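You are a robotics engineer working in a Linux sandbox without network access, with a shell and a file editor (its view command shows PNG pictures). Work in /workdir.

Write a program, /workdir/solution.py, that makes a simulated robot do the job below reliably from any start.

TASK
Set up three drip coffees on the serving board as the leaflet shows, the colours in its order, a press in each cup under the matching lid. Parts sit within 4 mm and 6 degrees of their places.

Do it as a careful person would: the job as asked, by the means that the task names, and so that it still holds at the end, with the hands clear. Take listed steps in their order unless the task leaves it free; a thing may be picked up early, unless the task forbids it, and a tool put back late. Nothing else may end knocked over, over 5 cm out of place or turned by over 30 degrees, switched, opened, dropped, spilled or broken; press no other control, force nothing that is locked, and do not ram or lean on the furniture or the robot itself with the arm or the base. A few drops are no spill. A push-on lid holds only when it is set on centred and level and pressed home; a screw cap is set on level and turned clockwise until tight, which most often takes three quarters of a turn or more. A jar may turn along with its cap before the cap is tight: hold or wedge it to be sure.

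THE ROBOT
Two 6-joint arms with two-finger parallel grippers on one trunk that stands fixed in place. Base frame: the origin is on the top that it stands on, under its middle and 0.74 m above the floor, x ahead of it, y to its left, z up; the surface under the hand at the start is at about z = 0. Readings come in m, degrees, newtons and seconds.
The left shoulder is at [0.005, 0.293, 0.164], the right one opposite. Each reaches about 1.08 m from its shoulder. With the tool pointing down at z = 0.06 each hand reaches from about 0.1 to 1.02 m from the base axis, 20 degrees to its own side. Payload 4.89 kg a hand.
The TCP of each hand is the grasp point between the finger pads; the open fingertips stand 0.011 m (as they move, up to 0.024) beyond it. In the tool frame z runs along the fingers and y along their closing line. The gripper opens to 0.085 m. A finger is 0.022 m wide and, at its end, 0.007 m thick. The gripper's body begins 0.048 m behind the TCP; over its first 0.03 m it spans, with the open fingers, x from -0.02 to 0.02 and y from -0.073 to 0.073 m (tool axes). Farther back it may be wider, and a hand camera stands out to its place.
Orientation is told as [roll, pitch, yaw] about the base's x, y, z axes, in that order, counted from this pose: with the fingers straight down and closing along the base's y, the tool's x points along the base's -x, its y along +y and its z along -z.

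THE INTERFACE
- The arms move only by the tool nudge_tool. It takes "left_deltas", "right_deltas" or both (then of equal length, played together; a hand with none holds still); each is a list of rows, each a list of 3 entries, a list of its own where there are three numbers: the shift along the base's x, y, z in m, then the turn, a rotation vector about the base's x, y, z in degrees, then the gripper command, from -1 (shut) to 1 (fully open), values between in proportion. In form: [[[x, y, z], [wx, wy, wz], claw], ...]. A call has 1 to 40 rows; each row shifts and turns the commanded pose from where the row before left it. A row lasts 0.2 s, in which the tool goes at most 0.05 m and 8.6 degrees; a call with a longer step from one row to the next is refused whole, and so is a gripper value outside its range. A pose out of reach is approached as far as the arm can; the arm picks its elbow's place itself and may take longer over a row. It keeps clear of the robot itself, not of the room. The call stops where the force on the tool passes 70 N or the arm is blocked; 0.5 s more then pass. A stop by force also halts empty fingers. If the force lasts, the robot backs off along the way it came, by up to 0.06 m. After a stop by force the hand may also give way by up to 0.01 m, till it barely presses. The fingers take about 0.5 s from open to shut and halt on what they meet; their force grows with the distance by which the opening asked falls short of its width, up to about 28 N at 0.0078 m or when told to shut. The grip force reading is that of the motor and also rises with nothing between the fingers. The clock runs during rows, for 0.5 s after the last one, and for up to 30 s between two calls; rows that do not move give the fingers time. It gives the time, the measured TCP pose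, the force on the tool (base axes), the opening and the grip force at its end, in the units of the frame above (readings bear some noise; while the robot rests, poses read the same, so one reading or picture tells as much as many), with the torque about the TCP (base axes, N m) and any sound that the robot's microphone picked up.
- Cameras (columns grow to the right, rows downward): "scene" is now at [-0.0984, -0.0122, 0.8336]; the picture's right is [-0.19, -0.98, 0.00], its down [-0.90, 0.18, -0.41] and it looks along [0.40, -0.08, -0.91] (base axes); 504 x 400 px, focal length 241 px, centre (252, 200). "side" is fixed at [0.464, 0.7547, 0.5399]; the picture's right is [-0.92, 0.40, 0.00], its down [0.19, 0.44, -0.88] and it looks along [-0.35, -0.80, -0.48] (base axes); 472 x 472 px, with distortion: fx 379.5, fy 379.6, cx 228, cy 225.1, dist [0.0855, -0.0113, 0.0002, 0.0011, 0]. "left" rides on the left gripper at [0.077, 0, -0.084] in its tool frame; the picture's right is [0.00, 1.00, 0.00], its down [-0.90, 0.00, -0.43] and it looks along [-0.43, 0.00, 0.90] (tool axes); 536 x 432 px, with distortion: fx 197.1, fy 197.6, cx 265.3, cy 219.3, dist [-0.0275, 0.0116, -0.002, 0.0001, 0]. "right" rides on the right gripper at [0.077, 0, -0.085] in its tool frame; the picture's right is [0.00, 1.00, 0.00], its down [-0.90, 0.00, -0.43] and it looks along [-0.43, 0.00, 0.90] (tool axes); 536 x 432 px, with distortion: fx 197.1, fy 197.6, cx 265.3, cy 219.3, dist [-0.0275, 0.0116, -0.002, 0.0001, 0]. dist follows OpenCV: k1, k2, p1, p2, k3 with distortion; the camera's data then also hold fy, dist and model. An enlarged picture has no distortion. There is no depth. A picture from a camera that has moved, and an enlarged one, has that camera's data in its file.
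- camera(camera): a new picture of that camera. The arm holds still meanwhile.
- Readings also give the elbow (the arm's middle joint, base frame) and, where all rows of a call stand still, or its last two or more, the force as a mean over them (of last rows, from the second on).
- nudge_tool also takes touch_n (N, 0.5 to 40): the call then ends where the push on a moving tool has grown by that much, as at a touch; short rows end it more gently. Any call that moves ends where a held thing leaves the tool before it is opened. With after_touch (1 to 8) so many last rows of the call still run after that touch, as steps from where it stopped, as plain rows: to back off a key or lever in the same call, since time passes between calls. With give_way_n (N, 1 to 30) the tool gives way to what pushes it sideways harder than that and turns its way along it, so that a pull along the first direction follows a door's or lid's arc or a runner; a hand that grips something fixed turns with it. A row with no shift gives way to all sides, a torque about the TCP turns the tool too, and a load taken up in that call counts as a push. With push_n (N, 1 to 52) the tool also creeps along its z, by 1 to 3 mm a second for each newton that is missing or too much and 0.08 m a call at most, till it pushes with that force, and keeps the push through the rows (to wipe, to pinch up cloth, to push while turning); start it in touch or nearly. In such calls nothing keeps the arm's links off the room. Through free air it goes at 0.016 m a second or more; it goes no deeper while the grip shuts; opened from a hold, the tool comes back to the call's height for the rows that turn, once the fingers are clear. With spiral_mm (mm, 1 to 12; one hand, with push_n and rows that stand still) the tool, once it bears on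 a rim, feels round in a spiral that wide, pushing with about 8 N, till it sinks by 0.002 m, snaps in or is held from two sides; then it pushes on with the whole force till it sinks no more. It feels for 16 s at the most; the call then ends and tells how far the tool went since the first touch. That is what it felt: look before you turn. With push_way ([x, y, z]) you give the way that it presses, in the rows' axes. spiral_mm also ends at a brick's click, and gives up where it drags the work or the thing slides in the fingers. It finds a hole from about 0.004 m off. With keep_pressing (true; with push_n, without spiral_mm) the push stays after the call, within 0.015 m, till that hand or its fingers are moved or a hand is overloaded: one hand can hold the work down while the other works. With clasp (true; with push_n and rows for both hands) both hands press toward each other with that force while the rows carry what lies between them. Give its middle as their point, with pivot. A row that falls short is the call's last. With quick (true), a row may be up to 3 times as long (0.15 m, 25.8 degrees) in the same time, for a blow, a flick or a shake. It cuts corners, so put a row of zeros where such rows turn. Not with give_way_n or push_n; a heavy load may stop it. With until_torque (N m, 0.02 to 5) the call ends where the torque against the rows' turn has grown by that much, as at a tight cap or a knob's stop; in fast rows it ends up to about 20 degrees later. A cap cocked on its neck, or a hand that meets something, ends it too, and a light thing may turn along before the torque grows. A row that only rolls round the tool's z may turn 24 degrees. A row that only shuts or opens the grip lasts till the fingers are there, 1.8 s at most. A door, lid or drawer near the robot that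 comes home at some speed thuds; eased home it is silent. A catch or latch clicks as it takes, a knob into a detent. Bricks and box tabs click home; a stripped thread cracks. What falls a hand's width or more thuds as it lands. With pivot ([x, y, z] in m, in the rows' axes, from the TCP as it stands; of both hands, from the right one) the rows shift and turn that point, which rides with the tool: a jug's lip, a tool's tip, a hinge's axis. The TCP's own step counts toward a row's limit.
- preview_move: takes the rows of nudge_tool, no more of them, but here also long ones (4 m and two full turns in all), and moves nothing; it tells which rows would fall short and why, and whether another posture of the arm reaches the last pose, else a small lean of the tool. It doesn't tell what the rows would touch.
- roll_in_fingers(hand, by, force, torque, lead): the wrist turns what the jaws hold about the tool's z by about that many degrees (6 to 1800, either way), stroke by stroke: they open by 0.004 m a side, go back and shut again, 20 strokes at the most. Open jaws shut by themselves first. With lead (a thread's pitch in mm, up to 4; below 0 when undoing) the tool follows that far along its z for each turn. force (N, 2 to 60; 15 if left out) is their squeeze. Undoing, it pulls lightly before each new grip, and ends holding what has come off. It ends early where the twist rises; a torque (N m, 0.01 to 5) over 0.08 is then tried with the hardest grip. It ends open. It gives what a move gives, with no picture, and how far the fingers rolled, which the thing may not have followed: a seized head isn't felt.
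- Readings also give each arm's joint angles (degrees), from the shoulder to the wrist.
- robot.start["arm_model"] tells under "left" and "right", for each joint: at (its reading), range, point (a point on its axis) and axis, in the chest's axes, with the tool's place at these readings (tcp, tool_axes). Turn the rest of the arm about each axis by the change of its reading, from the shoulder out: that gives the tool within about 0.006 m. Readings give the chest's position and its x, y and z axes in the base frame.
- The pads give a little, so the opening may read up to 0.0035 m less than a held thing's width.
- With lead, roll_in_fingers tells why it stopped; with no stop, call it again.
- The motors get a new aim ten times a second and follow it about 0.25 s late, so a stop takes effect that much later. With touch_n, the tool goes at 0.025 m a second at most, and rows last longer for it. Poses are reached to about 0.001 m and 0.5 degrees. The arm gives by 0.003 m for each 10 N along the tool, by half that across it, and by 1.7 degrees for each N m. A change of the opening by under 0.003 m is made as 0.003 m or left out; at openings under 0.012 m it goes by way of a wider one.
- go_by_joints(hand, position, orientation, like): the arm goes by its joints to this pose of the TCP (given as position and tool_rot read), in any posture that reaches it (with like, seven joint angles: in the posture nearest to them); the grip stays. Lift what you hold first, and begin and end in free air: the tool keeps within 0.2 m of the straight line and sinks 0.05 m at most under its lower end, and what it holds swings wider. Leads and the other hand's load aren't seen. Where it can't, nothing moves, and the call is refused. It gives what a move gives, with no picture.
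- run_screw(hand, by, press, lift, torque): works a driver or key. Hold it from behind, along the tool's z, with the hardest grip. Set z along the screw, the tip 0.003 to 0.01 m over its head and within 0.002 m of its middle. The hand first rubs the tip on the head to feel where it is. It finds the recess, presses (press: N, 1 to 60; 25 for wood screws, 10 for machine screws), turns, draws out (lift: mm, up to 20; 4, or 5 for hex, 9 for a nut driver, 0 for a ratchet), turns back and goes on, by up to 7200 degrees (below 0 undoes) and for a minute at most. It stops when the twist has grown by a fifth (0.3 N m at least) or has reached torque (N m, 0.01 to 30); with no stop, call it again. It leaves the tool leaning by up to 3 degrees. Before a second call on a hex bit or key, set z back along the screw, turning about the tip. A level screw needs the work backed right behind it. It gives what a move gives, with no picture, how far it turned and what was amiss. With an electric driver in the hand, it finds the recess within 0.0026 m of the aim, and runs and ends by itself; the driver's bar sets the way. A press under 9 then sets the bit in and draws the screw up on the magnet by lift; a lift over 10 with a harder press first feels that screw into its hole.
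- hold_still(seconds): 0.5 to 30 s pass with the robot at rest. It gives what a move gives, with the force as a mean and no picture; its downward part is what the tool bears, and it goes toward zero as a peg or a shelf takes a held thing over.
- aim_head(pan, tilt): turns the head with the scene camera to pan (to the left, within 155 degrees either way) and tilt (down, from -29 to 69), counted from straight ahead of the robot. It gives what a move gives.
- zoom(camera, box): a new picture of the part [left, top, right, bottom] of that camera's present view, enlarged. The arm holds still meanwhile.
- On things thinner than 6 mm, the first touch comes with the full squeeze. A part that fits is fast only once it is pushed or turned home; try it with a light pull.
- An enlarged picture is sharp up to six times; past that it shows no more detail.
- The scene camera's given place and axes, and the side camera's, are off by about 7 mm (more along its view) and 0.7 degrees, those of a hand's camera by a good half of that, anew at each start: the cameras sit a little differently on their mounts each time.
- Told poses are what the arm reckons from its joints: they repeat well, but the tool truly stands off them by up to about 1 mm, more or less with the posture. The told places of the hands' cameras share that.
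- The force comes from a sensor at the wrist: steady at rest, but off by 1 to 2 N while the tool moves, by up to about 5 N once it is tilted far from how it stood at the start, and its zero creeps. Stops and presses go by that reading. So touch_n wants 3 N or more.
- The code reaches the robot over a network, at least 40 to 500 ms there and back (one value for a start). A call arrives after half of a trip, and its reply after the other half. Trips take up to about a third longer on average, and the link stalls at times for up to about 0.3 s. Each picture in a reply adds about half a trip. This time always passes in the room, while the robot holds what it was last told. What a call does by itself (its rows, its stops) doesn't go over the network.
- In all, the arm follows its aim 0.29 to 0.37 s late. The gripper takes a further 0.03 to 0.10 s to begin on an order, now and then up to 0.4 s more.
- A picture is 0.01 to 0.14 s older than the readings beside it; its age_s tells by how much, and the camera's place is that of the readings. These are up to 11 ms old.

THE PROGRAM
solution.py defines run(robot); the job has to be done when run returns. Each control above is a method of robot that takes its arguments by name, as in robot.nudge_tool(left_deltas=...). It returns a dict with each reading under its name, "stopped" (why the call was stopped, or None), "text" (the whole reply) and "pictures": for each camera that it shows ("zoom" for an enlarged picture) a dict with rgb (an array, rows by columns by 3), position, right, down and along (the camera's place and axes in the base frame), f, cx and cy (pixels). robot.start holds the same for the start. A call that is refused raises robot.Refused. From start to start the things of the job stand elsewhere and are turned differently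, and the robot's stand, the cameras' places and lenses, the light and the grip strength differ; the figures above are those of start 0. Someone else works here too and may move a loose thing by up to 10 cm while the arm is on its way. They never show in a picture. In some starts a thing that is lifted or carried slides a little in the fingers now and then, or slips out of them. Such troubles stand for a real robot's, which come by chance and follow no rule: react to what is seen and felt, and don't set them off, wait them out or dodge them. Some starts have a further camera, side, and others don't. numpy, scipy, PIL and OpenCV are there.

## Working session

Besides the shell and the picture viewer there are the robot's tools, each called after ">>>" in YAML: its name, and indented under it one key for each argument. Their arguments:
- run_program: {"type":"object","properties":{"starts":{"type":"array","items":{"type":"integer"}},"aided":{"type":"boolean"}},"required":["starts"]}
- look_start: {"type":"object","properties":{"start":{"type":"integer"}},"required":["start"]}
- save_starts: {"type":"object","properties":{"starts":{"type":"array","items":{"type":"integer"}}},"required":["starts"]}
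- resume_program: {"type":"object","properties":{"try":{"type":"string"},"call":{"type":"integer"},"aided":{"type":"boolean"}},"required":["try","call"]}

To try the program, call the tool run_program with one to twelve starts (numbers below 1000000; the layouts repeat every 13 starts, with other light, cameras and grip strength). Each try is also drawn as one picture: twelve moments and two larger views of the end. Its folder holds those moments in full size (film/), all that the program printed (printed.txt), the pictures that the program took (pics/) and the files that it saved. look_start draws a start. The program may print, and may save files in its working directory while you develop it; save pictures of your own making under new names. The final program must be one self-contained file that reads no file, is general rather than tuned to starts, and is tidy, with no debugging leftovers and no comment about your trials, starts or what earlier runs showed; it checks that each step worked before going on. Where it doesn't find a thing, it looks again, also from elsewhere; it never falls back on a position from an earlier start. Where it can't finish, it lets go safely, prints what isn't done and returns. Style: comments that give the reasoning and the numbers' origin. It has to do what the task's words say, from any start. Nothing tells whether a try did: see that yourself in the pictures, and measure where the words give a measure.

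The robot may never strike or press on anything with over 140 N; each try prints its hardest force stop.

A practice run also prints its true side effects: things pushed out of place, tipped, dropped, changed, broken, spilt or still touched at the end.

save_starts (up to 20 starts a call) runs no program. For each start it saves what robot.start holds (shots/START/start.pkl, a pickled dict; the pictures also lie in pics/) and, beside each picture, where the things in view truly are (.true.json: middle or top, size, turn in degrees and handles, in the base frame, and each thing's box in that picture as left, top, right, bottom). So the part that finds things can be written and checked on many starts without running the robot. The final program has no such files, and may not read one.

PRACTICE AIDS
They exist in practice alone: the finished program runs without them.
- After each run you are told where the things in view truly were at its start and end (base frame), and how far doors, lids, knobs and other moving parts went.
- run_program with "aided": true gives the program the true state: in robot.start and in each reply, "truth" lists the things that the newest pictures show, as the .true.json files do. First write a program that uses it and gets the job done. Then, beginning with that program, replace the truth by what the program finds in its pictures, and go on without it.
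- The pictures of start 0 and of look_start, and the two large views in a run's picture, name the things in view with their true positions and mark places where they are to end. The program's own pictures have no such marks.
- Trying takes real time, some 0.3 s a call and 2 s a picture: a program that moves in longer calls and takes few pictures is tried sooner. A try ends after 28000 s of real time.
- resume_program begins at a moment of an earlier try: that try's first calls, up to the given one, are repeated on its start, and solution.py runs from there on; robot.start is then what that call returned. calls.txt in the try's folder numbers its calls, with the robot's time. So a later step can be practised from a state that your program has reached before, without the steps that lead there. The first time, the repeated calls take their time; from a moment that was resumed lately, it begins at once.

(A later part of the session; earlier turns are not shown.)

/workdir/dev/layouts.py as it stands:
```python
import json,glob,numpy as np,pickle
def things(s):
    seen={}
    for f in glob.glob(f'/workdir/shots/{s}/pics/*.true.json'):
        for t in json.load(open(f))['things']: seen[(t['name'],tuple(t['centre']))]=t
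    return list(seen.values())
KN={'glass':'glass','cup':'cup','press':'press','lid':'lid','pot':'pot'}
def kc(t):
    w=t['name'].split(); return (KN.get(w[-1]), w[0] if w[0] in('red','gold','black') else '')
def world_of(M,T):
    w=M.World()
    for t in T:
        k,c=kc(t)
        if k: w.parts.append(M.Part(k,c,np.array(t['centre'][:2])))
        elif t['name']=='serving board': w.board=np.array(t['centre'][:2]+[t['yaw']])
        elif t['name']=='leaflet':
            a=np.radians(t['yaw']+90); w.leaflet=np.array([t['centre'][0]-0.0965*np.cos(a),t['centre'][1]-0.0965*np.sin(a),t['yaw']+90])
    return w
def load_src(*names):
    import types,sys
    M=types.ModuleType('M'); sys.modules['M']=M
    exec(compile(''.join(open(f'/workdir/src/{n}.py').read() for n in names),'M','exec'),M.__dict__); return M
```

```bash
cd /workdir; cat src/e_hand.py src/f_fit.py
```

```text
# ---------------------------------------------------------------------------------------------
# Moving a hand
# ---------------------------------------------------------------------------------------------

ROW_SHIFT, ROW_TURN, MOST_ROWS = 0.042, 8.0, 40     # a little under what a row and a call may hold
TOUCH_N = 4.0                                       # the force reads up to 2 N off while moving


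class Setback(Exception):
    """A step did not go as planned; the job looks at the table again and makes a new plan."""


class Hand:
    """One arm's moves. Rows count from the commanded pose, so that pose is kept track of as aim."""

    def __init__(self, robot, side):
        self.robot, self.side = robot, side
        self.reply = robot.start
        self.aim = self.pose()
        self.opening = FULL_OPENING
        self.load = None      # the part that is held
        self.grip = None      # its pose in the tool frame
        self.parked_at = None

    def pose(self):
        axes = Rotation.from_euler("xyz", self.reply[f"{self.side}_tool_rot"], degrees=True).as_matrix()
        return np.array(self.reply[f"{self.side}_position"]), axes @ FINGERS_DOWN

    @property
    def width(self):
        return self.reply[f"{self.side}_grip_width"]

    @property
    def lost_load(self):
        """Whether the fingers, which should hold something, have reached the opening that they were asked for."""
        return self.load is not None and self.width < self.opening + 0.002

    def holds(self, part):
        """Whether the opening is the part's width, give or take what the pads yield."""
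        return abs(self.width - part.spec.width) < 0.0045

    def load_pose(self):
        tcp, axes = self.pose()
        return tcp + axes @ self.grip[0], axes @ self.grip[1]

    def note_load_pose(self, pose):
        tcp, axes = self.pose()
        self.grip = axes.T @ (pose[0] - tcp), axes.T @ pose[1]

    def pose_for_load(self, foot, yaw):
        """The tool's pose that stands the load upright with its foot at a place."""
        axes = turn("z", yaw) @ self.grip[1].T
        return foot - axes @ self.grip[0], axes

    def row(self, shift=(0, 0, 0), swing=(0, 0, 0)):
        return [[float(v) for v in shift], [float(v) for v in swing], 2 * self.opening / FULL_OPENING - 1]

    def rows(self, legs, step):
        """Rows along the legs. Each leg starts and ends slowly, so that no corner is cut."""
        rows = []
        for tcp, axes in legs:
            swings = Rotation.from_matrix(axes[1:] @ axes[:-1].transpose(0, 2, 1)).as_rotvec()
            effort = np.maximum(np.linalg.norm(np.diff(tcp, axis=0), axis=1) / step,
                                np.degrees(np.linalg.norm(swings, axis=1)) / ROW_TURN)
            done = np.concatenate([[0], np.cumsum(effort + 1e-9)])
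            if done[-1] < 1e-3:
                continue
            count = int(np.ceil(done[-1])) + (2 if done[-1] > 1 else 0)
            pace = np.minimum(1.0, (np.minimum(np.arange(count), np.arange(count)[::-1]) + 0.8) / 2.3)
            while done[-1] * pace.max() > pace.sum():
                pace = np.insert(pace, len(pace) // 2, pace.max())
            at = np.interp(np.concatenate([[0], np.cumsum(pace)]) / pace.sum() * done[-1], done, np.arange(len(done)))
            i = np.minimum(at.astype(int), len(swings) - 1)
            part = (at - i)[:, None]
            points = tcp[i] + part * (tcp[i + 1] - tcp[i])
            turns = Rotation.from_rotvec(part * swings[i]) * Rotation.from_matrix(axes[i])
            rows += [self.row(points[k + 1] - points[k], (turns[k + 1] * turns[k].inv()).as_rotvec(degrees=True))
                     for k in range(len(pace))]
        return rows

    def send(self, rows, **options):
        """Plays the rows; tells why they were stopped, or None."""
        for first in range(0, len(rows), MOST_ROWS):
            self.reply = self.robot.nudge_tool(**{f"{self.side}_deltas": rows[first:first + MOST_ROWS]}, **options)
            if self.reply["stopped"] or "as far as the arm can" in self.reply["text"]:
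                self.aim = self.pose()
                return self.reply["stopped"] or "out of reach"
        return None

    def can_follow(self, legs):
        """Whether the robot itself finds every pose of the legs within reach.

        A preview takes longer rows than a move, but no more of them. So a long way is checked stretch
        by stretch, each after ten long rows that lead up to it.
        """
        rows, stretch = self.rows(legs, ROW_SHIFT), MOST_ROWS - 10
        for first in range(0, len(rows), stretch):
            lead_in = [self.merged(rows[k:k + first // 10]) for k in range(0, first, first // 10)] if first else []
            preview = self.robot.preview_move(**{f"{self.side}_deltas": lead_in + rows[first:first + stretch]})
            if "short" in preview["text"]:
                return False
        return True

    def merged(self, rows):
        """One row that ends where these do."""
        swing = Rotation.identity()
        for row in rows:
            swing = Rotation.from_rotvec(row[1], degrees=True) * swing
        return self.row(np.sum([row[0] for row in rows], axis=0), swing.as_rotvec(degrees=True))

    def follow(self, legs, step=ROW_SHIFT):
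        self.parked_at = None
        stopped = self.send(self.rows(legs, step) + [self.row()])
        if stopped:
            raise Setback(f"the {self.side} hand was stopped: {stopped}")
        self.aim = legs[-1][0][-1], legs[-1][1][-1]
        if np.linalg.norm(self.pose()[0] - self.aim[0]) > 0.006:
            self.aim = self.pose()
            raise Setback(f"the {self.side} hand did not get where it was sent")

    def go(self, tcp, axes=None, step=ROW_SHIFT):
        self.follow([straight(self.aim, (tcp, self.aim[1] if axes is None else axes))], step)

    def settle(self, within=0.0005):
        """Takes out what the joints' play has left. The play then acts the other way, hence 0.7."""
        for _ in range(3):
            tcp, axes = self.pose()
            miss = self.aim[0] - tcp
            swing = Rotation.from_matrix(self.aim[1] @ axes.T).as_rotvec(degrees=True)
            if np.linalg.norm(miss[:2]) < within and abs(miss[2]) < 0.001 and np.linalg.norm(swing) < 0.6:
                return
            if self.send([self.row(0.7 * miss, 0.5 * swing), self.row()]):
                raise Setback(f"the {self.side} hand was stopped while settling")

    def lower(self, depth, step):
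        """Goes straight down until it touches something; tells whether it did."""
        count = max(int(np.ceil(depth / step)), 1)
        goal = self.aim[0] - depth * UP, self.aim[1]
        stopped = self.send([self.row((0, 0, -depth / count))] * count, touch_n=TOUCH_N)
        if not stopped:
            # Close to a joint's end the arm may fall short without saying so.
            self.aim = goal if np.linalg.norm(self.pose()[0] - goal[0]) < 0.003 else self.pose()
        elif "force" not in stopped:
            raise Setback(f"the {self.side} hand was stopped: {stopped}")
        return bool(stopped)

    def set_opening(self, opening):
        self.opening = opening
        self.send([self.row()])


# ---------------------------------------------------------------------------------------------
# Fitting a known shape's outline to the edges in a picture
# ---------------------------------------------------------------------------------------------

EDGE_CONTRAST = 0.02      # a step of this size in tone counts half; the grain stays well under it


class Picture:
    """An enlarged picture, which has no distortion. mount corrects the camera's told place."""

    def __init__(self, data, mount, error_per_metre, robot_balls):
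        self.data, self.rgb, self.error_per_metre = data, data["rgb"], error_per_metre
        self.place(mount)
        # The robot hides what is behind it, save for the balls that stand for the camera itself.
        apart = np.linalg.norm(robot_balls[:, :3] - self.position, axis=1)
        self.blockers = robot_balls[apart > robot_balls[:, 3] + 0.02]

    @cached_property
    def tone(self):
        """The root evens out edges on black parts and edges on bright ones."""
        return cv2.GaussianBlur(np.sqrt(self.rgb.astype(np.float32) / 255), (0, 0), 0.8)

    def place(self, mount):
        told = Rotation.from_matrix(np.column_stack([self.data[k] for k in ("right", "down", "along")]))
        self.position, self.axes = moved((np.array(self.data["position"]), told.as_matrix()), mount)

    def project(self, points):
        seen = (points - self.position) @ self.axes
        return [self.data["cx"], self.data["cy"]] + self.data["f"] * seen[..., :2] / np.maximum(seen[..., 2:], 1e-3)

    def sample(self, pixels, image=None):
        flat = pixels.reshape(-1, pixels.shape[-2], 2).astype(np.float32)
        values = cv2.remap(self.tone if image is None else image, flat, None, cv2.INTER_LINEAR,
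                           borderMode=cv2.BORDER_REPLICATE)
        return values.reshape(pixels.shape[:-1] + (-1,))

    def pixel_size(self, point):
        return np.linalg.norm(point - self.position) / self.data["f"]

    def doubt(self, point):
        """How far off a place on the table may be: the camera's own error grows with the distance."""
        return self.error_per_metre * np.linalg.norm(point - self.position)

    def in_frame(self, points):
        pixels = self.project(points)
        return ((pixels > 3) & (pixels < np.array(self.rgb.shape[1::-1]) - 4)).all(axis=-1)

    def looks_down_on(self, points):
        """In the frame, and seen at no more than 60 degrees from straight above."""
        return self.in_frame(points) & (unit(self.position - points)[..., 2] > 0.5)

    def shows(self, points):
        """Which points are in the frame and not behind the robot."""
        rays = points - self.position
        length = np.linalg.norm(rays, axis=1, keepdims=True)
        centres = self.blockers[:, :3] - self.position
        along = np.clip(rays / length @ centres.T, 0, length)
        miss_squared = (centres ** 2).sum(1) - 2 * along * (rays / length @ centres.T) + along ** 2
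        return self.in_frame(points) & (miss_squared > self.blockers[:, 3] ** 2).all(axis=1)


def moved(pose, change):
    """A pose (origin, axes) after a shift and a turn (in radians), both along its own axes."""
    return pose[0] + pose[1] @ change[:3], pose[1] @ Rotation.from_rotvec(change[3:]).as_matrix()


def upright(origin, yaw=0.0):
    return np.array(origin, float), turn("z", yaw)


def placed(pose, points):
    return pose[0] + points @ pose[1].T


def seen_from(pose, points):
    """Points of the base frame in the pose's own frame."""
    return (points - pose[0]) @ pose[1]


def circle(radius, z, count=48):
    """Points of a level circle and the tangents there, as rows (x, y, z, dx, dy, dz)."""
    angle = (np.arange(count) + 0.5) * 2 * np.pi / count
    c, s, one = np.cos(angle), np.sin(angle), np.ones(count)
    return np.column_stack([radius * c, radius * s, z * one, -s, c, 0 * one])


def cylinder(foot, radius, height):
    """Points round the foot and the top of an upright cylinder."""
    return foot + np.vstack([circle(radius, z, 16)[:, :3] for z in (0.0, height)])


def line(start, end, count):
    start, end = np.array(start, float), np.array(end, float)
    t = (np.arange(count)[:, None] + 0.5) / count
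    return np.column_stack([start + t * (end - start), np.tile(unit(end - start), (count, 1))])


class Edges:
    """How much of an edge there is across an outline, at each of its points and up to reach pixels off."""

    def __init__(self, picture, pose, outline, reach):
        self.picture, self.points = picture, outline[:, :3]
        self.pixels = picture.project(placed(pose, self.points))
        along = unit(picture.project(placed(pose, self.points + 1e-4 * outline[:, 3:6])) - self.pixels)
        self.normals = along[:, ::-1] * [1, -1]
        reach = int(np.ceil(2 * reach))
        self.offsets = np.arange(-reach, reach + 1) / 2
        spots = self.pixels[:, None] + (np.arange(-reach - 6, reach + 7) / 2)[:, None] * self.normals[:, None]
        before, on, after = (picture.sample(spots + step * along[:, None]) for step in (-1.5, 0, 1.5))
        tone = (before + on + after) / 3
        across = np.linalg.norm(tone[:, 4:] - tone[:, :-4], axis=2)
        lengthwise = np.linalg.norm(after - before, axis=2)[:, 2:-2] * 2 / 3
        # An edge runs along the outline and is a peak across it; a shadow's slow fade is none.
        self.contrast = np.maximum(across - lengthwise, 0)[:, 4:-4]
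        self.slope = across[:, 3:-3]
        self.peaks = (across[:, 4:-4] >= across[:, 3:-5]) & (across[:, 4:-4] > across[:, 5:-3])
        self.strength = self.peaks * self.contrast ** 2 / (self.contrast ** 2 + EDGE_CONTRAST ** 2)

    def rates(self, pose):
        """Pixels across the outline per unit of each of the six changes of the pose."""
        moves = [self.picture.project(placed(moved(pose, 1e-5 * e), self.points)) - self.pixels for e in np.eye(6)]
        return (np.array(moves) * self.normals).sum(axis=2).T / 1e-5

    def nearest(self, width):
        """For each point, the offset of the best edge within about width pixels, and its weight."""
        merit = self.strength * np.exp(-0.5 * (self.offsets / width) ** 2)
        rows, best = np.arange(len(merit)), merit.argmax(axis=1)
        low, top, high = (self.slope[rows, best + k] for k in range(3))
        fraction = np.clip(0.5 * (low - high) / np.minimum(low - 2 * top + high, -1e-6), -0.5, 0.5)
        return self.offsets[best] + fraction / 2, merit[rows, best]


@dataclass
class Fit:
    pose: tuple
    support: float        # the share of the visible outline that lies on an edge
    share_seen: float     # the share of the outline that neither the frame nor the robot cuts off
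    edges: Edges = None

    @property
    def xy(self):
        return self.pose[0][:2]


def fit_outline(picture, outline_at, pose, spans, hidden=None):
    """Moves a shape until its outline lies on the picture's edges.

    outline_at gives the outline as seen from a point in the shape's frame. spans are how far each of
    the pose's six changes is searched, 0 where it is known. hidden tells which points are covered.
    """
    spans = np.array(spans, float)
    free = spans > 0

    def edges_at(pose, reach):
        outline = outline_at(seen_from(pose, picture.position))
        points = placed(pose, outline[:, :3])
        seen = picture.shows(points)
        share = seen.mean()
        if hidden is not None:
            seen &= ~hidden(points)
        return (Edges(picture, pose, outline[seen], reach) if seen.sum() >= 15 else None), share

    # A search on ever finer grids cannot be caught by a near, wrong edge as a descent could.
    start, window = pose, spans
    per_axis = {1: 41, 2: 31, 3: 15}.get(free.sum(), 7)
    while True:
        edges, share = edges_at(pose, 1)
        if edges is None:
            return Fit(pose, 0.0, share)
        rates = edges.rates(pose)
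        swing = np.percentile(np.abs(rates) * window, 90, axis=0)
        edges, _ = edges_at(pose, min(np.linalg.norm(swing), 70) + 2)
        step = 2 * swing.max() / (per_axis - 1)
        ticks = [np.linspace(-w, w, 2 * int(np.ceil(s / step - 0.01)) + 1) if w else [0.0]
                 for w, s in zip(window, swing)]
        changes = np.array(list(itertools.product(*ticks)))
        slack = max(0.5 * step, 0.7)
        # The edges are widened to the grid's step, so that none falls between two of its points.
        blunt = ndimage.grey_dilation(edges.strength, structure=-0.25 * (np.arange(-40, 41)[None] / 2 / slack) ** 2)
        last = len(edges.offsets) - 1
        columns = np.clip(np.rint(2 * changes @ rates.T).astype(int) + last // 2, 0, last)
        pose = moved(pose, changes[blunt[np.arange(len(rates)), columns].sum(axis=1).argmax()])
        if step < 1.5:
            break
        window = np.minimum(window, window * 1.5 * step / np.maximum(swing, 1e-9))

    for width in (1.5, 1.0, 1.0, 0.8):
        edges, share = edges_at(pose, 3)
        if edges is None:
            return Fit(pose, 0.0, share)
        offsets, weights = edges.nearest(width)
        rates = edges.rates(pose)[:, free]
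        gone = np.concatenate([seen_from(start, pose[0]), Rotation.from_matrix(start[1].T @ pose[1]).as_rotvec()])
        pull = 1.0 / spans[free] ** 2       # toward the start, for what the outline does not tell
        change = np.zeros(6)
        change[free] = np.linalg.solve(rates.T * weights @ rates + np.diag(pull),
                                       rates.T * weights @ offsets - pull * gone[free])
        pose = moved(pose, change)
    edges, share = edges_at(pose, 3)
    return Fit(pose, 0.0, share) if edges is None else Fit(pose, edges.nearest(1.0)[1].mean(), share, edges)
```

```bash
cd /workdir; cat src/g_shapes.py src/h_find.py src/i_camera.py; cat dev/topple.py; cat dev/standup.py; cat dev/build.sh
```

```text
class Shape:
    """A round part as the camera sees it. The numbers are (radius, height) in mm.

    solid is the section of what is opaque; circles are its sharp edges; walls are the stretches of
    the section whose flanks show against the background. The circles in telling are the ones that
    it is searched by, and those in face are where its colour is read. Those in underside show only
    when it has fallen over.
    """
    CELL = 0.00025

    def __init__(self, solid, circles, walls, telling, face, underside=()):
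        self.circles, self.walls = np.array(circles) / 1000, np.array(walls).reshape(-1, 2, 2) / 1000
        self.telling, self.underside = self.circles[:telling], np.array(underside) / 1000
        self.face = np.vstack([circle(r / 1000, z / 1000, 40 if z < 60 else 12)[:, :3] for r, z in face])
        section = np.array(solid) / 1000
        self.radius, self.top = section.max(axis=0)
        cells = np.zeros((int(self.top / self.CELL) + 3, int(self.radius / self.CELL) + 3), np.uint8)
        cv2.fillPoly(cells, [np.rint(section / self.CELL).astype(np.int32)], 1)
        self.cells = cv2.erode(cells, np.ones((3, 3))) > 0      # so that an edge does not hide itself

    def hides(self, points, eye):
        """Which points the part covers for an eye; both are given in the part's frame."""
        rays = unit(eye - points)
        nearest = -(points * rays).sum(axis=1, keepdims=True) + rays[:, 2:] * self.top / 2
        reach = np.hypot(self.radius, self.top / 2)
        steps = np.maximum(nearest + np.arange(-reach, reach, 0.001), 0.001)
        spots = points[:, None] + steps[..., None] * rays[:, None]
        rows = np.rint(spots[..., 2] / self.CELL).astype(int)
        columns = np.rint(np.hypot(spots[..., 0], spots[..., 1]) / self.CELL).astype(int)
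        inside = self.cells[np.clip(rows, -1, len(self.cells) - 1), np.minimum(columns, self.cells.shape[1] - 1)]
        return inside.any(axis=1)

    def outline(self, eye, more_circles=()):
        pieces = [circle(radius, z, int(10 + 1500 * radius)) for radius, z in (*self.circles, *more_circles)]
        bearing, distance = np.arctan2(eye[1], eye[0]), max(np.hypot(eye[0], eye[1]), 1e-6)
        for (r0, z0), (r1, z1) in self.walls:
            # A cone's flanks are where its radius at the eye's height is tangent to the line of sight.
            cosine = (r0 + (r1 - r0) * (eye[2] - z0) / (z1 - z0)) / distance
            for angle in (bearing + np.array([-1, 1]) * np.arccos(cosine) if abs(cosine) < 0.9 else ()):
                c, s = np.cos(angle), np.sin(angle)
                count = int(2 + 300 * (z1 - z0) * distance / np.linalg.norm(eye))
                pieces.append(line((r0 * c, r0 * s, z0), (r1 * c, r1 * s, z1), count))
        outline = np.vstack(pieces)
        return outline[~self.hides(outline[:, :3], eye)]


SHAPES = {
    # Of a glass, only the milk in it is opaque.
    "glass": Shape(solid=((0, 10.2), (21.7, 10.2), (24.6, 26.2), (0, 26.2)),
                   circles=((24.6, 26.2), (29.1, 78), (26.5, 78)),
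                   walls=(((26.5, 3), (29.1, 78)),),
                   telling=1, face=((9, 26.5), (15, 26.5), (20, 26.5)), underside=((21.7, 10.2), (25.2, 0))),
    "cup": Shape(solid=((0, 0), (24.5, 0), (24.5, 7), (40, 7), (41.1, 10.3), (39.3, 8), (29, 8), (29, 62), (30, 62),
                        (30, 64), (27.6, 64), (27.6, 25), (0, 25)),
                 circles=((41.1, 10.3), (29.9, 64), (27.6, 64)),
                 walls=(((29.3, 12), (29.3, 60)),),
                 telling=2, face=((33, 9), (36, 9), (28.8, 64.2)), underside=((24.5, 0), (40, 7))),
    "press": Shape(solid=((0, 0), (25.5, 0), (25.5, 4), (3, 3), (3, 28), (6, 28), (6, 46), (0, 46)),
                   circles=((25.5, 4), (5.5, 46)),
                   walls=(((3, 4), (3, 28)), ((6, 28), (6, 45))),
                   telling=1, face=((10, 4), (15, 4), (20, 4)), underside=((25.5, 0), (6, 28))),
    "lid": Shape(solid=((0, 0), (26, 0), (26, 7), (31.5, 8), (31.5, 9.5), (20, 19), (7, 21), (7.2, 36), (0, 36)),
                 circles=((31.5, 9.3), (7.2, 35.5)),
                 walls=(((7.1, 22), (7.2, 35)),),
                 telling=1, face=((15, 21), (23, 17), (27, 14))),
    "pot": Shape(solid=((0, 0), (22.6, 0), (23, 16), (26, 25), (26, 44), (21, 50), (5, 53), (5, 61), (0, 61)),
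                 circles=((26, 43.7), (5, 60.8), (22.6, 0.4), (26.1, 40), (26.1, 34.2)),      # the last two: its band
                 walls=(((23, 2), (23, 16)), ((26, 25), (26, 44))),
                 telling=1, face=((10, 53), (15, 52), (20, 51))),
}


def fallen_outline(kind):
    """The outline of a part on its side, in a frame at its foot with x toward its top end."""
    spec, shape = FALLEN[kind], SHAPES[kind]
    axes = turn("y", 90 + spec.droop)
    pose = spec.axis_z * UP - spec.hold * axes[:, 2], axes

    def outline(eye):
        rows = shape.outline(seen_from(pose, eye), shape.underside)
        return np.hstack([placed(pose, rows[:, :3]), rows[:, 3:] @ axes.T])

    return outline


# ---------------------------------------------------------------------------------------------
# Finding things without a guess of where they are
# ---------------------------------------------------------------------------------------------

TABLE_AREA = ((-0.08, 0.68), (-0.78, 0.78))     # its extent in x and y, as far as the hands can work on it


class TableView:
    """A picture redrawn as from straight above, where level circles are true circles."""

    def __init__(self, picture, cell):
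        self.picture, self.cell = picture, cell
        coarse = np.stack(np.meshgrid(*(np.arange(*span, 0.02) for span in TABLE_AREA), [0.02], indexing="ij"), -1)
        seen = coarse[self.picture.looks_down_on(coarse)][:, :2]
        low, high = (seen.min(0) - 0.03, seen.max(0) + 0.03) if len(seen) else (np.zeros(2), np.full(2, 0.1))
        self.xy = np.stack(np.meshgrid(*map(np.arange, low, high, (cell, cell)), indexing="ij"), -1)

    def directions(self, z):
        """Edge directions in the level at z, as the cosine and sine of twice their normal's angle.

        Doubling the angle makes it the same whichever side of the edge is the brighter one.
        """
        points = np.dstack([self.xy, np.full(self.xy.shape[:2], z)])
        sharpness = self.cell / self.picture.pixel_size(points[self.picture.looks_down_on(points)].mean(axis=0))
        tone = cv2.GaussianBlur(self.picture.tone, (0, 0), max(0.4 * sharpness, 0.3))
        dx, dy = np.gradient(self.picture.sample(self.picture.project(points), tone), axis=(0, 1))
        xx, yy, xy = (cv2.GaussianBlur((a * b).sum(axis=2), (0, 0), 0.7) for a, b in ((dx, dx), (dy, dy), (dx, dy)))
        scale = self.picture.looks_down_on(points) / (xx + yy + (EDGE_CONTRAST / 2) ** 2)
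        return (xx - yy) * scale, 2 * xy * scale

    def match(self, directions, outline):
        """For each place of an outline, how well the edges run along it: from -1 to 1."""
        cells = np.rint(outline[:, :2] / self.cell).astype(int)
        half = np.abs(cells).max(axis=0)
        tx, ty = outline[:, 3], outline[:, 4]
        total = 0
        for field_, weights in zip(directions, (ty * ty - tx * tx, -2 * tx * ty)):
            kernel = np.zeros(2 * half + 1, np.float32)
            np.add.at(kernel, tuple((cells + half).T), weights / len(outline))
            total = total + cv2.filter2D(field_.astype(np.float32), -1, kernel, borderType=cv2.BORDER_CONSTANT)
        return total


def colour_of(picture, kind, pose):
    """A part's colour ("" for the kinds that have one), or None if no part of the kind looks so.

    The face is compared with the table round it, so that light and colour cast drop out. The limits
    lie between the ranges that the kinds take up in sample pictures from all three cameras.
    """
    shape, eye = SHAPES[kind], seen_from(pose, picture.position)

    def log_colours(points):
        points = placed(pose, points[~shape.hides(points, eye)])
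        points = points[picture.shows(points)]
        return np.log(picture.sample(picture.project(points)[None], picture.rgb)[0] + 4.0) if len(points) > 9 else None

    face = log_colours(shape.face)
    around = log_colours(np.vstack([circle(r, -pose[0][2])[:, :3] for r in (0.05, 0.065, 0.08)]))
    if face is None or around is None:
        return None
    table_like = around[:, 2] - around[:, 0] + 0.3 * around[:, 1]       # bluish and bright
    red, green, blue = np.median(face, axis=0) - np.median(around[table_like >= np.percentile(table_like, 60)], axis=0)
    warmth, redness = red - blue, red - green
    looks = {("glass", ""): green > -0.05 and 0.27 < warmth < 0.8,
             ("press", ""): -0.6 < green < 0.7 and -0.05 < warmth < 0.65,
             ("pot", ""): green > 0.12 and 0.05 < warmth < 0.32}
    for painted in ("cup", "lid"):
        looks[painted, "black"] = green < -0.7 and warmth < 0.7 and redness < 0.45
        looks[painted, "red"] = redness > 0.75 and warmth > 0.8
        looks[painted, "gold"] = green > -0.8 and warmth > 0.65 and 0.12 < redness < 0.7
    return next((colour for (k, colour), fits in looks.items() if k == kind and fits), None)


# Least support for a find, and a head start where two kinds fit in one spot: a cup's mouth also
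# passes for a lid, and milk or the pot's top for a press, far better than the other way round.
LEAST_SUPPORT = {"cup": 0.5, "glass": 0.42, "pot": 0.52, "lid": 0.5, "press": 0.5}
HEAD_START = {"cup": 0.25, "glass": 0.2, "pot": 0.2, "lid": 0.0, "press": 0.0}


def find_parts(picture, world):
    """The loose parts that stand upright in clear view."""
    view = TableView(picture, 0.0015)
    seen = World([p for p in world.parts if p.ring is not None], world.board, world.leaflet)

    def is_free(kind, xy):
        face = SHAPES[kind].face + at_height(xy, 0)
        return seen.clearing([xy])[0] > 0.005 and seen.covers(face, picture.position).mean() < 0.4

    fits = []
    for kind, shape in SHAPES.items():
        match = np.mean([view.match(view.directions(z), circle(r, z, 120)) for r, z in shape.telling], axis=0)
        peaks = (match == ndimage.maximum_filter(match, 15)) & (match > (0.3 if kind == "cup" else 0.45))
        for xy in view.xy[peaks][np.argsort(-match[peaks])[:15]]:
            if is_free(kind, xy):
                start = upright(at_height(xy, 0))
                fit = fit_outline(picture, shape.outline, start, (0.008, 0.008, 0, 0, 0, 0), seen.cover(picture))
                colour = colour_of(picture, kind, fit.pose)
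                if fit.support > LEAST_SUPPORT[kind] and fit.share_seen > 0.35 and colour is not None:
                    fits.append((fit.support + HEAD_START[kind], kind, colour, fit))
    found = []
    for _, kind, colour, fit in sorted(fits, key=lambda entry: -entry[0]):
        if is_free(kind, fit.xy):
            # A part that is half cut off is not sure enough to count, but it does take up its spot.
            seen.parts.append(Part(kind, colour, fit.xy, doubt=picture.doubt(fit.pose[0])))
            if fit.share_seen > 0.7:
                found.append(seen.parts[-1])
    return found


def find_fallen(picture, world, kind):
    """The best fit of a part on its side, at the spots with edges that no known thing accounts for; or None."""
    view, spec = TableView(picture, 0.003), FALLEN[kind]

    def in_the_open(spots):
        """Whether the line of sight to each spot passes clear of every known thing."""
        points = np.pad(spots, ((0, 0), (0, 1)), constant_values=spec.axis_z)
        clear = picture.looks_down_on(points)
        for step in np.arange(-0.02, 0.2, 0.02):
            on_ray = points[clear] + step * unit(picture.position - points[clear])
            clear[clear] = world.clearing(on_ray[:, :2], height=on_ray[:, 2]) > 0.005
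        clear[clear] = picture.shows(points[clear])
        return clear

    coarse = view.xy[1::3, 1::3]      # fine enough for this, at a ninth of the time and memory
    is_open = in_the_open(coarse.reshape(-1, 2)).reshape(coarse.shape[:2]).astype(np.uint8)
    cosine, sine = np.array(view.directions(spec.axis_z)) * cv2.resize(is_open, view.xy.shape[1::-1])
    # Edges that run every way within a part's radius; a single straight one, like the table's, cancels out.
    every_way, *one_way = (cv2.GaussianBlur(grid, (0, 0), 7) for grid in (np.hypot(cosine, sine), cosine, sine))
    clutter = every_way - np.hypot(*one_way)
    peaks = (clutter == ndimage.maximum_filter(clutter, 15)) & (clutter > 0.05)
    to_hold = np.array([spec.hold - 0.025, 0, 0, 0, 0, 0])      # the edges crowd some 25 mm up a part's axis
    fits = [fit_outline(picture, fallen_outline(kind), moved(upright(at_height(xy, 0), yaw), to_hold),
                        (0.025, 0.025, 0, 0, 0, 0.27))
            for xy in view.xy[peaks][np.argsort(-clutter[peaks])[:3]] for yaw in range(0, 360, 30)]
    fits = [fit for fit in fits if fit.share_seen > 0.7 and in_the_open(fit.xy[None])]
    return max(fits, key=lambda fit: fit.support, default=None)


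def find_board(picture, world):
    """The place of the board's slab, or None. Which end has the small ring is still open.

    Bare, it matches by 0.8 or more, and the table's edge by 0.5. Stacks hide so much of it that it is
    then sought only as far as someone may have moved it.
    """
    view = TableView(picture, 0.003)
    directions, slab = view.directions(SLAB_Z), slab_outline(np.zeros(3))
    best, place, sought = 0.6, None, True
    if any(part.ring is not None for part in world.parts):
        best, sought = 0.45, np.linalg.norm(view.xy - world.board[:2], axis=2) < 0.14
    for yaw in np.arange(0.0, 180.0, 2.0):
        turned = (slab.reshape(-1, 3) @ turn("z", yaw).T).reshape(-1, 6)
        match = view.match(directions, turned) * sought
        xy = view.xy.reshape(-1, 2)[match.argmax()]
        # An arm's link has two long straight edges too.
        if match.max() > best and picture.shows(turned[:, :3] + at_height(xy, 0)).mean() > 0.6:
            best, place = match.max(), np.append(xy, yaw)
    return place


def on_leaflet(across, up):
    """Points of the leaflet's face in its own frame, from shares of its width and its height."""
    across, up = np.broadcast_arrays(across, up)
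    return np.stack([up * LEAFLET_DEPTH, (1 - 2 * across) * LEAFLET_HALF_WIDTH, up * LEAFLET_TOP], axis=-1)


def find_leaflet(picture):
    """The leaflet's place, or None. It stands behind the parts and faces the robot."""
    corners = on_leaflet([0.0, 0.0, 1.0, 1.0], [0.0, 1.0, 1.0, 0.0])
    outline = np.vstack([line(corners[k - 1], corners[k], 50) for k in range(4)])
    fits = [fit_outline(picture, lambda _eye: outline, upright((x, y, 0)), (0.06, 0.08, 0, 0, 0, 0.25))
            for x in (0.46, 0.55, 0.64) for y in np.arange(-0.36, 0.37, 0.12)]
    fits.sort(key=lambda fit: -fit.support * fit.share_seen)
    # The head camera's own error shows as a tilt and a height, so those are left free at the end.
    fits = [fit_outline(picture, lambda _eye: outline, fit.pose, (0.02, 0.02, 0.015, 0, 0, 0.06)) for fit in fits[:4]]
    best = max(fits, key=lambda fit: fit.support * fit.share_seen)
    return best.pose if best.support * best.share_seen > 0.5 else None


def read_order(picture, leaflet):
    """The colours at the large rings, from the leaflet's drawing of the set from above; or None.

    That drawing is the only solid dark strip on the sheet. It shows the board to scale, and its white
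    disc, the sugar pot, tells which end has the small ring.
    """
    across, up = np.meshgrid(np.linspace(0, 1, 840), np.linspace(1, 0, 610))      # 0.5 mm a cell
    sheet = picture.sample(picture.project(placed(leaflet, on_leaflet(across, up))), picture.rgb).astype(float)
    sheet /= np.median(sheet, axis=(0, 1))                                        # the paper becomes 1, 1, 1
    blots, _ = ndimage.label(ndimage.binary_opening(ndimage.binary_fill_holes(sheet[..., 2] < 0.6), np.ones((7, 7))))
    for label, box in enumerate(ndimage.find_objects(blots), 1):
        strip = sheet[box]
        height, length = strip.shape[:2]
        if length < 100 or not 2.8 < length / height < 4.4 or (blots[box] == label).mean() < 0.8:
            continue
        for drawn in (strip, strip[:, ::-1]):
            inks = []
            for along, *_ in RINGS:
                spots = np.rint((circle(0.015, 0)[:, :2] + [along, 0] + BOARD_HALF) / BOARD_HALF / 2 * [length, height])
                red, green, blue = np.median(drawn[spots[:, 1].astype(int), spots[:, 0].astype(int)], axis=0)
                inks.append("white" if blue > 0.6 else "black" if red < 0.42
                            else "red" if green < 0.6 * red else "gold")
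            if inks[3] == "white" and sorted(inks[:3]) == sorted(COLOURS):
                return inks[:3]
    return None


# ---------------------------------------------------------------------------------------------
# Taking pictures
# ---------------------------------------------------------------------------------------------

class Camera:
    """One of the robot's cameras. It takes enlarged pictures only, as those have no distortion."""

    def __init__(self, robot, name, robot_balls, hand=None):
        self.robot, self.name, self.robot_balls, self.hand = robot, name, robot_balls, hand
        self.lens = robot.start["pictures"][name]
        self.lens_carrier = hand.pose() if hand else None      # the tool's pose that goes with that
        self.mount, self.error_per_metre = np.zeros(6), 0.02   # 7 mm and 0.7 degrees, seen from 0.9 m

    def aim(self, pan, tilt):
        """Turns the head."""
        self.robot.aim_head(pan=pan, tilt=tilt)
        self.lens = self.robot.camera(camera=self.name)["pictures"][self.name]

    def picture(self, data):
        return Picture(data, self.mount, self.error_per_metre, self.robot_balls())

    def outlook(self):
        """The geometry of the present view, without taking a picture."""
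        data = dict(self.lens)
        if self.hand:
            tcp, axes = self.hand.pose()
            swing = axes @ self.lens_carrier[1].T
            data["position"] = tcp + swing @ (data["position"] - self.lens_carrier[0])
            data.update({way: swing @ data[way] for way in ("right", "down", "along")})
        return self.picture(data)

    def zoom(self, points=None):
        """A picture that takes in the points, or else the whole view."""
        size = np.array(self.lens["rgb"].shape[1::-1])
        pixels = np.array([[0, 0], size]) if points is None else self.outlook().project(points)
        low = np.clip(pixels.min(axis=0), 0, size - 40)
        high = np.clip(pixels.max(axis=0), low + 40, size)
        return self.picture(self.robot.zoom(camera=self.name, box=[int(v) for v in (*low, *high)])["pictures"]["zoom"])


# ---- development only: lay parts on their sides, to practise standing them up
def _topple(job,part,rng):
    global LEANS
    keep=LEANS; LEANS=((36.0,36.0),(46.0,46.0))
    try:
        spots=job.planner.free_spots(part); rng.shuffle(spots)
        for spot in spots[:12]:
            plan=job.best_plan(part,Part(part.kind,part.colour,spot))
            if not plan: continue
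            hand=job.hands[plan.side]
            other=job.planner.shapes[job.other(hand).side].body(*job.planner.parked(job.other(hand).side,plan.park),FULL_OPENING).balls()
            ax=tool_axes(YAWS,-42.0); z=0.052
            ok=np.min([job.planner.room(plan.side,np.tile(at_height(spot,z+r),(len(YAWS),1)),ax,0.08,other,[part]) for r in (0,0.05,0.1,0.2)],0)>0.002
            if ok.any(): break
        else: return False
    finally: LEANS=keep
    job.busy=plan.side; job.plan=plan
    if not job.try_park(job.other(hand),plan.park): job.park_both(); job.try_park(job.other(hand),plan.park)
    if not job.take(hand,plan): return False
    for i in rng.permutation(np.flatnonzero(ok)):
        if job.try_travel(hand,at_height(spot,0.25),ax[i]): break
    else: raise Setback('no topple way')
    hand.go(at_height(spot,0.09)); hand.lower(0.09-z,0.005)
    hand.load=None; hand.set_opening(0.085); hand.go(hand.aim[0]+0.15*UP)
    job.world.parts.remove(part); job.world.parts+= [Part('glass','',spot+d) for d in ([0,0],[.04,0],[-.04,0],[0,.04],[0,-.04])]
    job.plan=None; _say('TOPPLED',part.name,spot,YAWS[i]); return True
def _prepare(job,names,seed):
    rng=np.random.default_rng(seed); job.survey(); real=list(job.world.parts); done=[]
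    for kind in names:
        for part in rng.permutation([p for p in real if p.kind==kind]):
            try:
                if part in job.world.parts and _topple(job,part,rng): done.append(job.world.parts[-5].xy); break
            except Setback:
                job.get_clear(); break
    return done
def _run(robot):
    job=Job(robot); seed=int(abs(robot.start['left_position'][0])*1e4)
    for kind in ('glass','cup','press','pot'):
        try:
            if not _prepare(job,(kind,),seed): continue
        except Setback: continue
        for k in range(3):
            try:
                job.get_clear(); job.survey(); n=0
                while any(p.lying is not None for p in job.world.parts) and n<6: n+=1; job.carry_out(job.next_plan())
                print(kind,'tries',k,'moves',n,'missing',dict(job.world.missing())); break
            except Setback as e: print(kind,e)
    job.get_clear(); job.park_both(); job.head.zoom()
#!/bin/bash
cd /workdir; cat src/[a-z]_*.py > solution.py; [ "$1" = dev ] && cat dev/wrap.py >> solution.py; python -c "import ast;ast.parse(open('solution.py').read())"; wc -l solution.py
```

```bash
cd /workdir; cat dev/data.py dev/wrap.py dev/ed.py; ls dev; ls runs | tail -8; cat runs/033_start2608/printed.txt; tail -40 runs/033_start2608/log.txt
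```

```text
import pickle,json,cv2,numpy as np,glob,os
RUNS={0:'runs/010_start0',**{s:f'runs/011_start{s}' for s in range(1,13)}}
import functools
@functools.lru_cache(4)
def calls(run):
    C=pickle.load(open(f'/workdir/{run}/calls.pkl','rb'))
    F=[f for f in sorted(glob.glob(f'/workdir/{run}/pics/*.png'),key=lambda f:int(os.path.basename(f).split('_')[0])) if not os.path.basename(f).startswith('000')]
    P=[c for c in C if c['pics']]
    assert len(F)==len(P),(run,len(F),len(P))
    for c,f in zip(P,F): c['file']=f
    return C
def pic(run,c):
    (cam,p),=c['pics'].items(); p=dict(p)
    p['rgb']=np.ascontiguousarray(cv2.imread(c['file'])[...,::-1]); return p
def tagged(run,tag):
    return [c for c in calls(run) if c['pics'] and c['name'] in('camera','zoom') and (c['tag']==tag or (isinstance(c['tag'],tuple) and c['tag'][0]==tag))]
def tile(ims,n,size=None):
    if size: ims=[cv2.resize(i,None,fx=size/max(i.shape[:2]),fy=size/max(i.shape[:2]),interpolation=cv2.INTER_AREA) for i in ims]
    h=max(i.shape[0] for i in ims); w=max(i.shape[1] for i in ims)
    rows=(len(ims)+n-1)//n
    o=np.zeros((rows*h,n*w,3),np.uint8)
    for k,i in enumerate(ims): o[k//n*h:k//n*h+i.shape[0],k%n*w:k%n*w+i.shape[1]]=i
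    return o
def show(ims,n,size=None): cv2.imwrite('/workdir/view/m.png',tile(ims,n,size)[...,::-1])
import sys; sys.path.insert(0,'/workdir/dev')
from layouts import load_src,kc
def pinhole(p):
    if 'dist' not in p: return p
    K=np.array([[p['f'],0,p['cx']],[0,p.get('fy',p['f']),p['cy']],[0,0,1]]); K2=K.copy(); K2[1,1]=p['f']
    q=dict(p); m=cv2.initUndistortRectifyMap(K,np.array(p['dist']),None,K2,p['rgb'].shape[1::-1],cv2.CV_32FC1)
    q['rgb']=cv2.remap(p['rgb'],*m,cv2.INTER_CUBIC,borderMode=cv2.BORDER_REPLICATE); del q['dist']; return q
AM=pickle.load(open('/workdir/shots/0/start.pkl','rb'))['arm_model']
def tool(M,reply,side):
    return np.array(reply[side+'_position']),M.Rotation.from_euler('xyz',reply[side+'_tool_rot'],degrees=True).as_matrix()@M.FINGERS_DOWN
def last_reply(run,c):
    if 'left_position' in c['reply']: return c['reply']
    return [k for k in calls(run) if k['n']<c['n'] and 'left_position' in k['reply']][-1]['reply']
def picture(M,run,c,mounts={}):
    cam=c['args']['camera']
    r=last_reply(run,c); B=[M.MAST[M.MAST[:,2]<0.35]]
    for s in M.SIDES:
        t,a=tool(M,r,s); B.append(M.ArmShape(s,AM[s]).body(t[None],a[None],r[s+'_grip_width']).balls()[0])
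    P=M.Picture(pinhole(pic(run,c)),mounts.get(cam,np.zeros(6)),0.02,np.vstack(B)); P.cam=cam
    return P
def truth(c,name=None): return [t for t in c['reply']['truth'] if name is None or name in t['name']]
def draw(P,edges,im=None,scale=1):
    im=cv2.resize(P.rgb,None,fx=scale,fy=scale,interpolation=cv2.INTER_CUBIC) if im is None else im
    if edges is None: return im
    o,w=edges.nearest(1.0)
    for p,k in zip(edges.pixels,w): cv2.circle(im,tuple(int(round(v*16)) for v in (p+0.5)*scale-0.5),12,(int(255*(1-k)),int(255*k),int(255*(k<0.5))),-1,cv2.LINE_AA,4)
    return im
def nm(t):
    k,c=kc(t); return f'{c} {k}'.strip()
def foot(t): return np.array(t['centre'][:2]+[t['foot_top_z'][0]])
def nearest(c,name,at): return min([t for t in truth(c) if nm(t)==name],key=lambda t:np.linalg.norm(np.array(t['centre'])-at),default=None)
def bytag(run,*tags): return [c for c in calls(run) if c['pics'] and c['name']=='zoom' and all(t in c['tag'] for t in tags)]
import re
def mounts(run):
    """mounts from the log, by side, in order of calibration"""
    out={}; best={}; C=calls(run)
    for l in open(f'/workdir/{run}/log.txt'):
        m=re.match(r'\[(\d+)\] mount \d \(array\(\[(.*?)\]\).*float64\((.*?)\)',l)
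        if m and float(m[3])>best.get(m[1],0):
            best[m[1]]=float(m[3])
            side=[c for c in C if c['n']<=int(m[1]) and c['name']=='zoom'][-1]['args']['camera']
            out[side]=np.array([float(x) for x in m[2].split(',')])
    return out
GOOD=[f'runs/017_start{s}' for s in (2,3,5,6,8,9,11)]
ALLM=('a_head','b_world','c_arm','d_plan','f_fit','g_board','g_shapes','h_find')


# ---- development wrapper (not part of the solution)
import pickle as _pk, time as _tm, traceback as _tb
np.set_printoptions(precision=4,suppress=True,linewidth=200)
_LOG=[]; _R=[None]
def _say(*a): _LOG.append(f'[{_R[0].n}] '+' '.join(str(x) for x in a))
class _Log:
    def __init__(s,robot): s.r=robot; s.start=robot.start; s.Refused=robot.Refused; s.n=0; s.calls=[]; s.tag=None; s.truth=robot.start.get('truth')
    def __getattr__(s,name):
        def f(**k):
            import sys
            fr=sys._getframe(1); st=[]
            while fr: st.append(fr.f_code.co_name); fr=fr.f_back
            r=getattr(s.r,name)(**k); s.n+=1
            s.calls.append(dict(n=s.n,name=name,args=k,tag=tuple(x for x in st[1:6] if x!='g'),real=_tm.time(),reply={a:b for a,b in r.items() if a!='pictures'},pics={c:{a:b for a,b in p.items() if a!='rgb'} for c,p in r.get('pictures',{}).items()}))
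            if 'truth' in r: s.truth=r['truth']
            odd=[l for l in r.get('text','').split('\n') if ('leant' in l or 'short' in l or ('stopped' in l and 'as much as was asked' not in l) or 'sound' in l or 'heard' in l)]
            if odd: _say('  !!',name,' / '.join(odd)[:300])
            return r
        return f
def _hook(owner,name,after):
    fn=getattr(owner,name) if not isinstance(owner,dict) else owner[name]
    def g(*a,**k):
        r=fn(*a,**k); after(r,*a,**k); return r
    if isinstance(owner,dict): owner[name]=g
    else: setattr(owner,name,g)
import collections as _co; _FITS=_co.deque(maxlen=4)
_hook(globals(),'fit_outline',lambda r,*a,**k:_FITS.append(r))
_hook(globals(),'fit_mount',lambda r,p,b,w:_say('mount',len(p),r))
def _true(name,at):
    T=[t for t in (_R[0].truth or []) if t['name'].split()[-1]==name.split()[-1] and (' ' not in name or t['name'].split()[0]==name.split()[0])]
    t=min(T,key=lambda t:np.linalg.norm(np.array(t['centre'])-at),default=None)
    return '' if t is None else f"true-me {np.round((np.array(t['centre'])-at)*1000,1)} tilt {t['tilt']}"
_hook(Workplace,'take_note',lambda r,s,p:_say('  note',[q.name for q in r],'missing',dict(s.world.missing()),'extra',dict(s.world.names()-THE_SET)))
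_hook(Workplace,'survey',lambda r,s:_say('SURVEYED',s.order,s.world.board,s.world.leaflet,[(p.name,p.xy.round(3).tolist()) for p in s.world.loose()]))
_hook(Workplace,'fit_part',lambda r,s,pic,p,w:_say('  fit',p.name,f'sup {r.support:.2f} shift',np.round((r.xy-p.xy)*1000,1),_true(p.name,r.pose[0]+p.spec.height/2*UP)))
_hook(Workplace,'locate_seat',lambda r,s,h,g:_say('  seat',f'{_FITS[-1].support:.2f}',np.round((g.xy-s.world.ring_xy(g.ring))*1000,1),r,'aim',np.round(g.astray*1000,1)))
def _ll(r,s,h):
    p=h.load_pose(); nom=h.pose()[0]-grasp_offset(h.load.spec,h.pose()[1])
    _say('  load',f'firm {_FITS[-3].support:.2f} slid {_FITS[-2].support:.2f} {_FITS[-1].support:.2f}','off',np.round((p[0]-nom)@p[1]*1000,1),'tilt',round(np.degrees(np.arccos(min(p[1][2,2],1))),1),'w',h.width,_true(h.load.name,placed(p,h.load.spec.height/2*UP)))
_hook(Workplace,'locate_load',_ll)
_hook(Job,'lower_load',lambda r,s,h,g,y:_say('  lowered',r,np.round((h.load_pose()[0]-g.foot)*1000,1),'touch' if h.reply['stopped'] else 'NO TOUCH'))
_hook(Job,'next_plan',lambda p,s:_say('PLAN',p.part.name,p.part.xy,'->',p.goal.ring,p.goal.xy,p.side,'park',p.park,'lean',p.take_lean,p.take_yaw,p.leave_yaw,round(p.cost,1)))
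_hook(Job,'take',lambda r,s,h,p:_say('  take',r,h.width))
_hook(Setback,'__init__',lambda r,s,m:_say('SETBACK',m))
_run=run
def run(robot):
    r=_R[0]=_Log(robot)
    try: _run(r)
    except Exception: _say(_tb.format_exc()); raise
    finally:
        _pk.dump(r.calls,open('calls.pkl','wb')); open('log.txt','w').write('\n'.join(_LOG))
        print('real',round(_tm.time()-r.calls[0]['real']))
_hook(Workplace,'look_for_fallen',lambda r,s,n,p:_say('  fallen',n,len(p),[(q.xy,round(q.lying),_true(n,at_height(q.xy,0.03))) for q in s.world.parts if q.lying is not None and q.name==n]))
_hook(Job,'stand_up',lambda r,s,h,p:_say('  stood',p.part.name))
_hook(Job,'leave_at',lambda r,s,h,g:_say('  ASTRAY',g.name,[np.round(p.astray*1000,1) for p in s.world.parts if p.kind==g.kind and p.ring==g.ring and g.ring is not None]))
_hook(Job,'move_over',lambda r,s,h,p:_say('  MOVED OVER',p.part.name,p.take_lean))
def sub(f,a,b,n=1):
    s=open(f'/workdir/src/{f}.py').read(); assert s.count(a)>=1,(f,a)
    if n==1: assert s.count(a)==1,(f,a,s.count(a))
    open(f'/workdir/src/{f}.py','w').write(s.replace(a,b))
aided_job.py
build.sh
cand.pkl
check.py
collect.py
data.py
ed.py
exp_base.py
exp_shoulder.py
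exp_shoulder2.py
fall.pkl
layouts.py
mock.py
mont.py
mounts.pkl
overview.py
plan_test.py
probe_an.py
q1.py
rep.py
src_v21
src_v29
standup.py
t_bl.py
t_board.py
t_board1.py
t_bscore.py
t_calib.py
t_cand.py
t_cand2.py
t_cover.py
t_cut.py
t_cut2.py
t_cut3.py
t_err.py
t_fall.py
t_false.py
t_find.py
t_find2.py
t_fold.py
t_held.py
t_held2.py
t_hover.py
t_leaf.py
t_loc.py
t_mount.py
t_ord.py
t_over.py
t_pot.py
t_prof.py
t_prof2.py
t_shape.py
t_shape_try.py
t_slip.py
t_table.py
t_target.py
topple.py
wrap.py
031_start77777
031_start987654
032_start2605
032_start2607
032_start2615
033_start2601
033_start2608
033_start2611
Setback: the right hand was stopped: stopped in row 23 (right hand): the held thing left the tool; the commanded pose is now the measured one.
Setback: no gold lid is to be found.
Setback: no gold lid is to be found.
Setback: the gold lid is no longer where it was.
Setback: no gold lid is to be found.
Setback: the gold lid is no longer where it was.
Setback: no gold lid is to be found.
Not done: gold lid, pot.
real 1501
[685] PLAN gold lid [ 0.479 -0.058] -> 0 [0.2632 0.0251] left park 120.0 lean 0.0 -40.0 -40.0 0.5
[688]   note ['pot'] missing {} extra {}
[688] SETBACK the gold lid is no longer where it was
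[694]   note [] missing {'pot': 1, 'gold lid': 1} extra {}
[695]   note [] missing {'pot': 1, 'gold lid': 1} extra {}
[696]   note [] missing {'pot': 1, 'gold lid': 1} extra {}
[697]   note [] missing {'pot': 1, 'gold lid': 1} extra {}
[698]   note ['pot'] missing {'gold lid': 1} extra {}
[699]   note [] missing {'gold lid': 1} extra {}
[702]   note [] missing {'gold lid': 1} extra {}
[703]   note [] missing {'gold lid': 1} extra {}
[704]   note [] missing {'gold lid': 1} extra {}
[709]   note [] missing {'gold lid': 1} extra {}
[710]   note ['pot'] missing {'gold lid': 1} extra {}
[711]   note ['pot'] missing {'gold lid': 1} extra {}
[716]   note [] missing {'gold lid': 1} extra {}
[717]   note [] missing {'gold lid': 1} extra {}
[720]   note ['pot'] missing {'gold lid': 1} extra {}
[721]   note [] missing {'gold lid': 1} extra {}
[722]   note [] missing {'gold lid': 1} extra {}
[723]   note [] missing {'gold lid': 1} extra {}
[724]   note ['pot'] missing {'gold lid': 1} extra {}
[725]   note [] missing {'gold lid': 1} extra {}
[728]   note ['pot'] missing {'gold lid': 1} extra {}
[729]   note [] missing {'gold lid': 1} extra {}
[730]   note ['pot'] missing {'gold lid': 1} extra {}
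[735]   note [] missing {'gold lid': 1} extra {}
[736]   note [] missing {'gold lid': 1} extra {}
[739]   note ['pot'] missing {'gold lid': 1} extra {}
[740]   note ['pot'] missing {'gold lid': 1} extra {}
[741]   note [] missing {'gold lid': 1} extra {}
[742]   note ['pot'] missing {'gold lid': 1} extra {}
[743]   note ['pot'] missing {'gold lid': 1} extra {}
[744]   note [] missing {'gold lid': 1} extra {}
[747]   note ['pot'] missing {'gold lid': 1} extra {}
[748]   note ['pot'] missing {'gold lid': 1} extra {}
[749]   note ['pot'] missing {'gold lid': 1} extra {}
[749]   fallen gold lid 34 []
[749] SURVEYED ['gold', 'black', 'red'] [  0.2624  -0.1049 269.6566] [ 0.5349 -0.004   6.3009] [('pot', [0.416, -0.148])]
[749] SETBACK no gold lid is to be found
```

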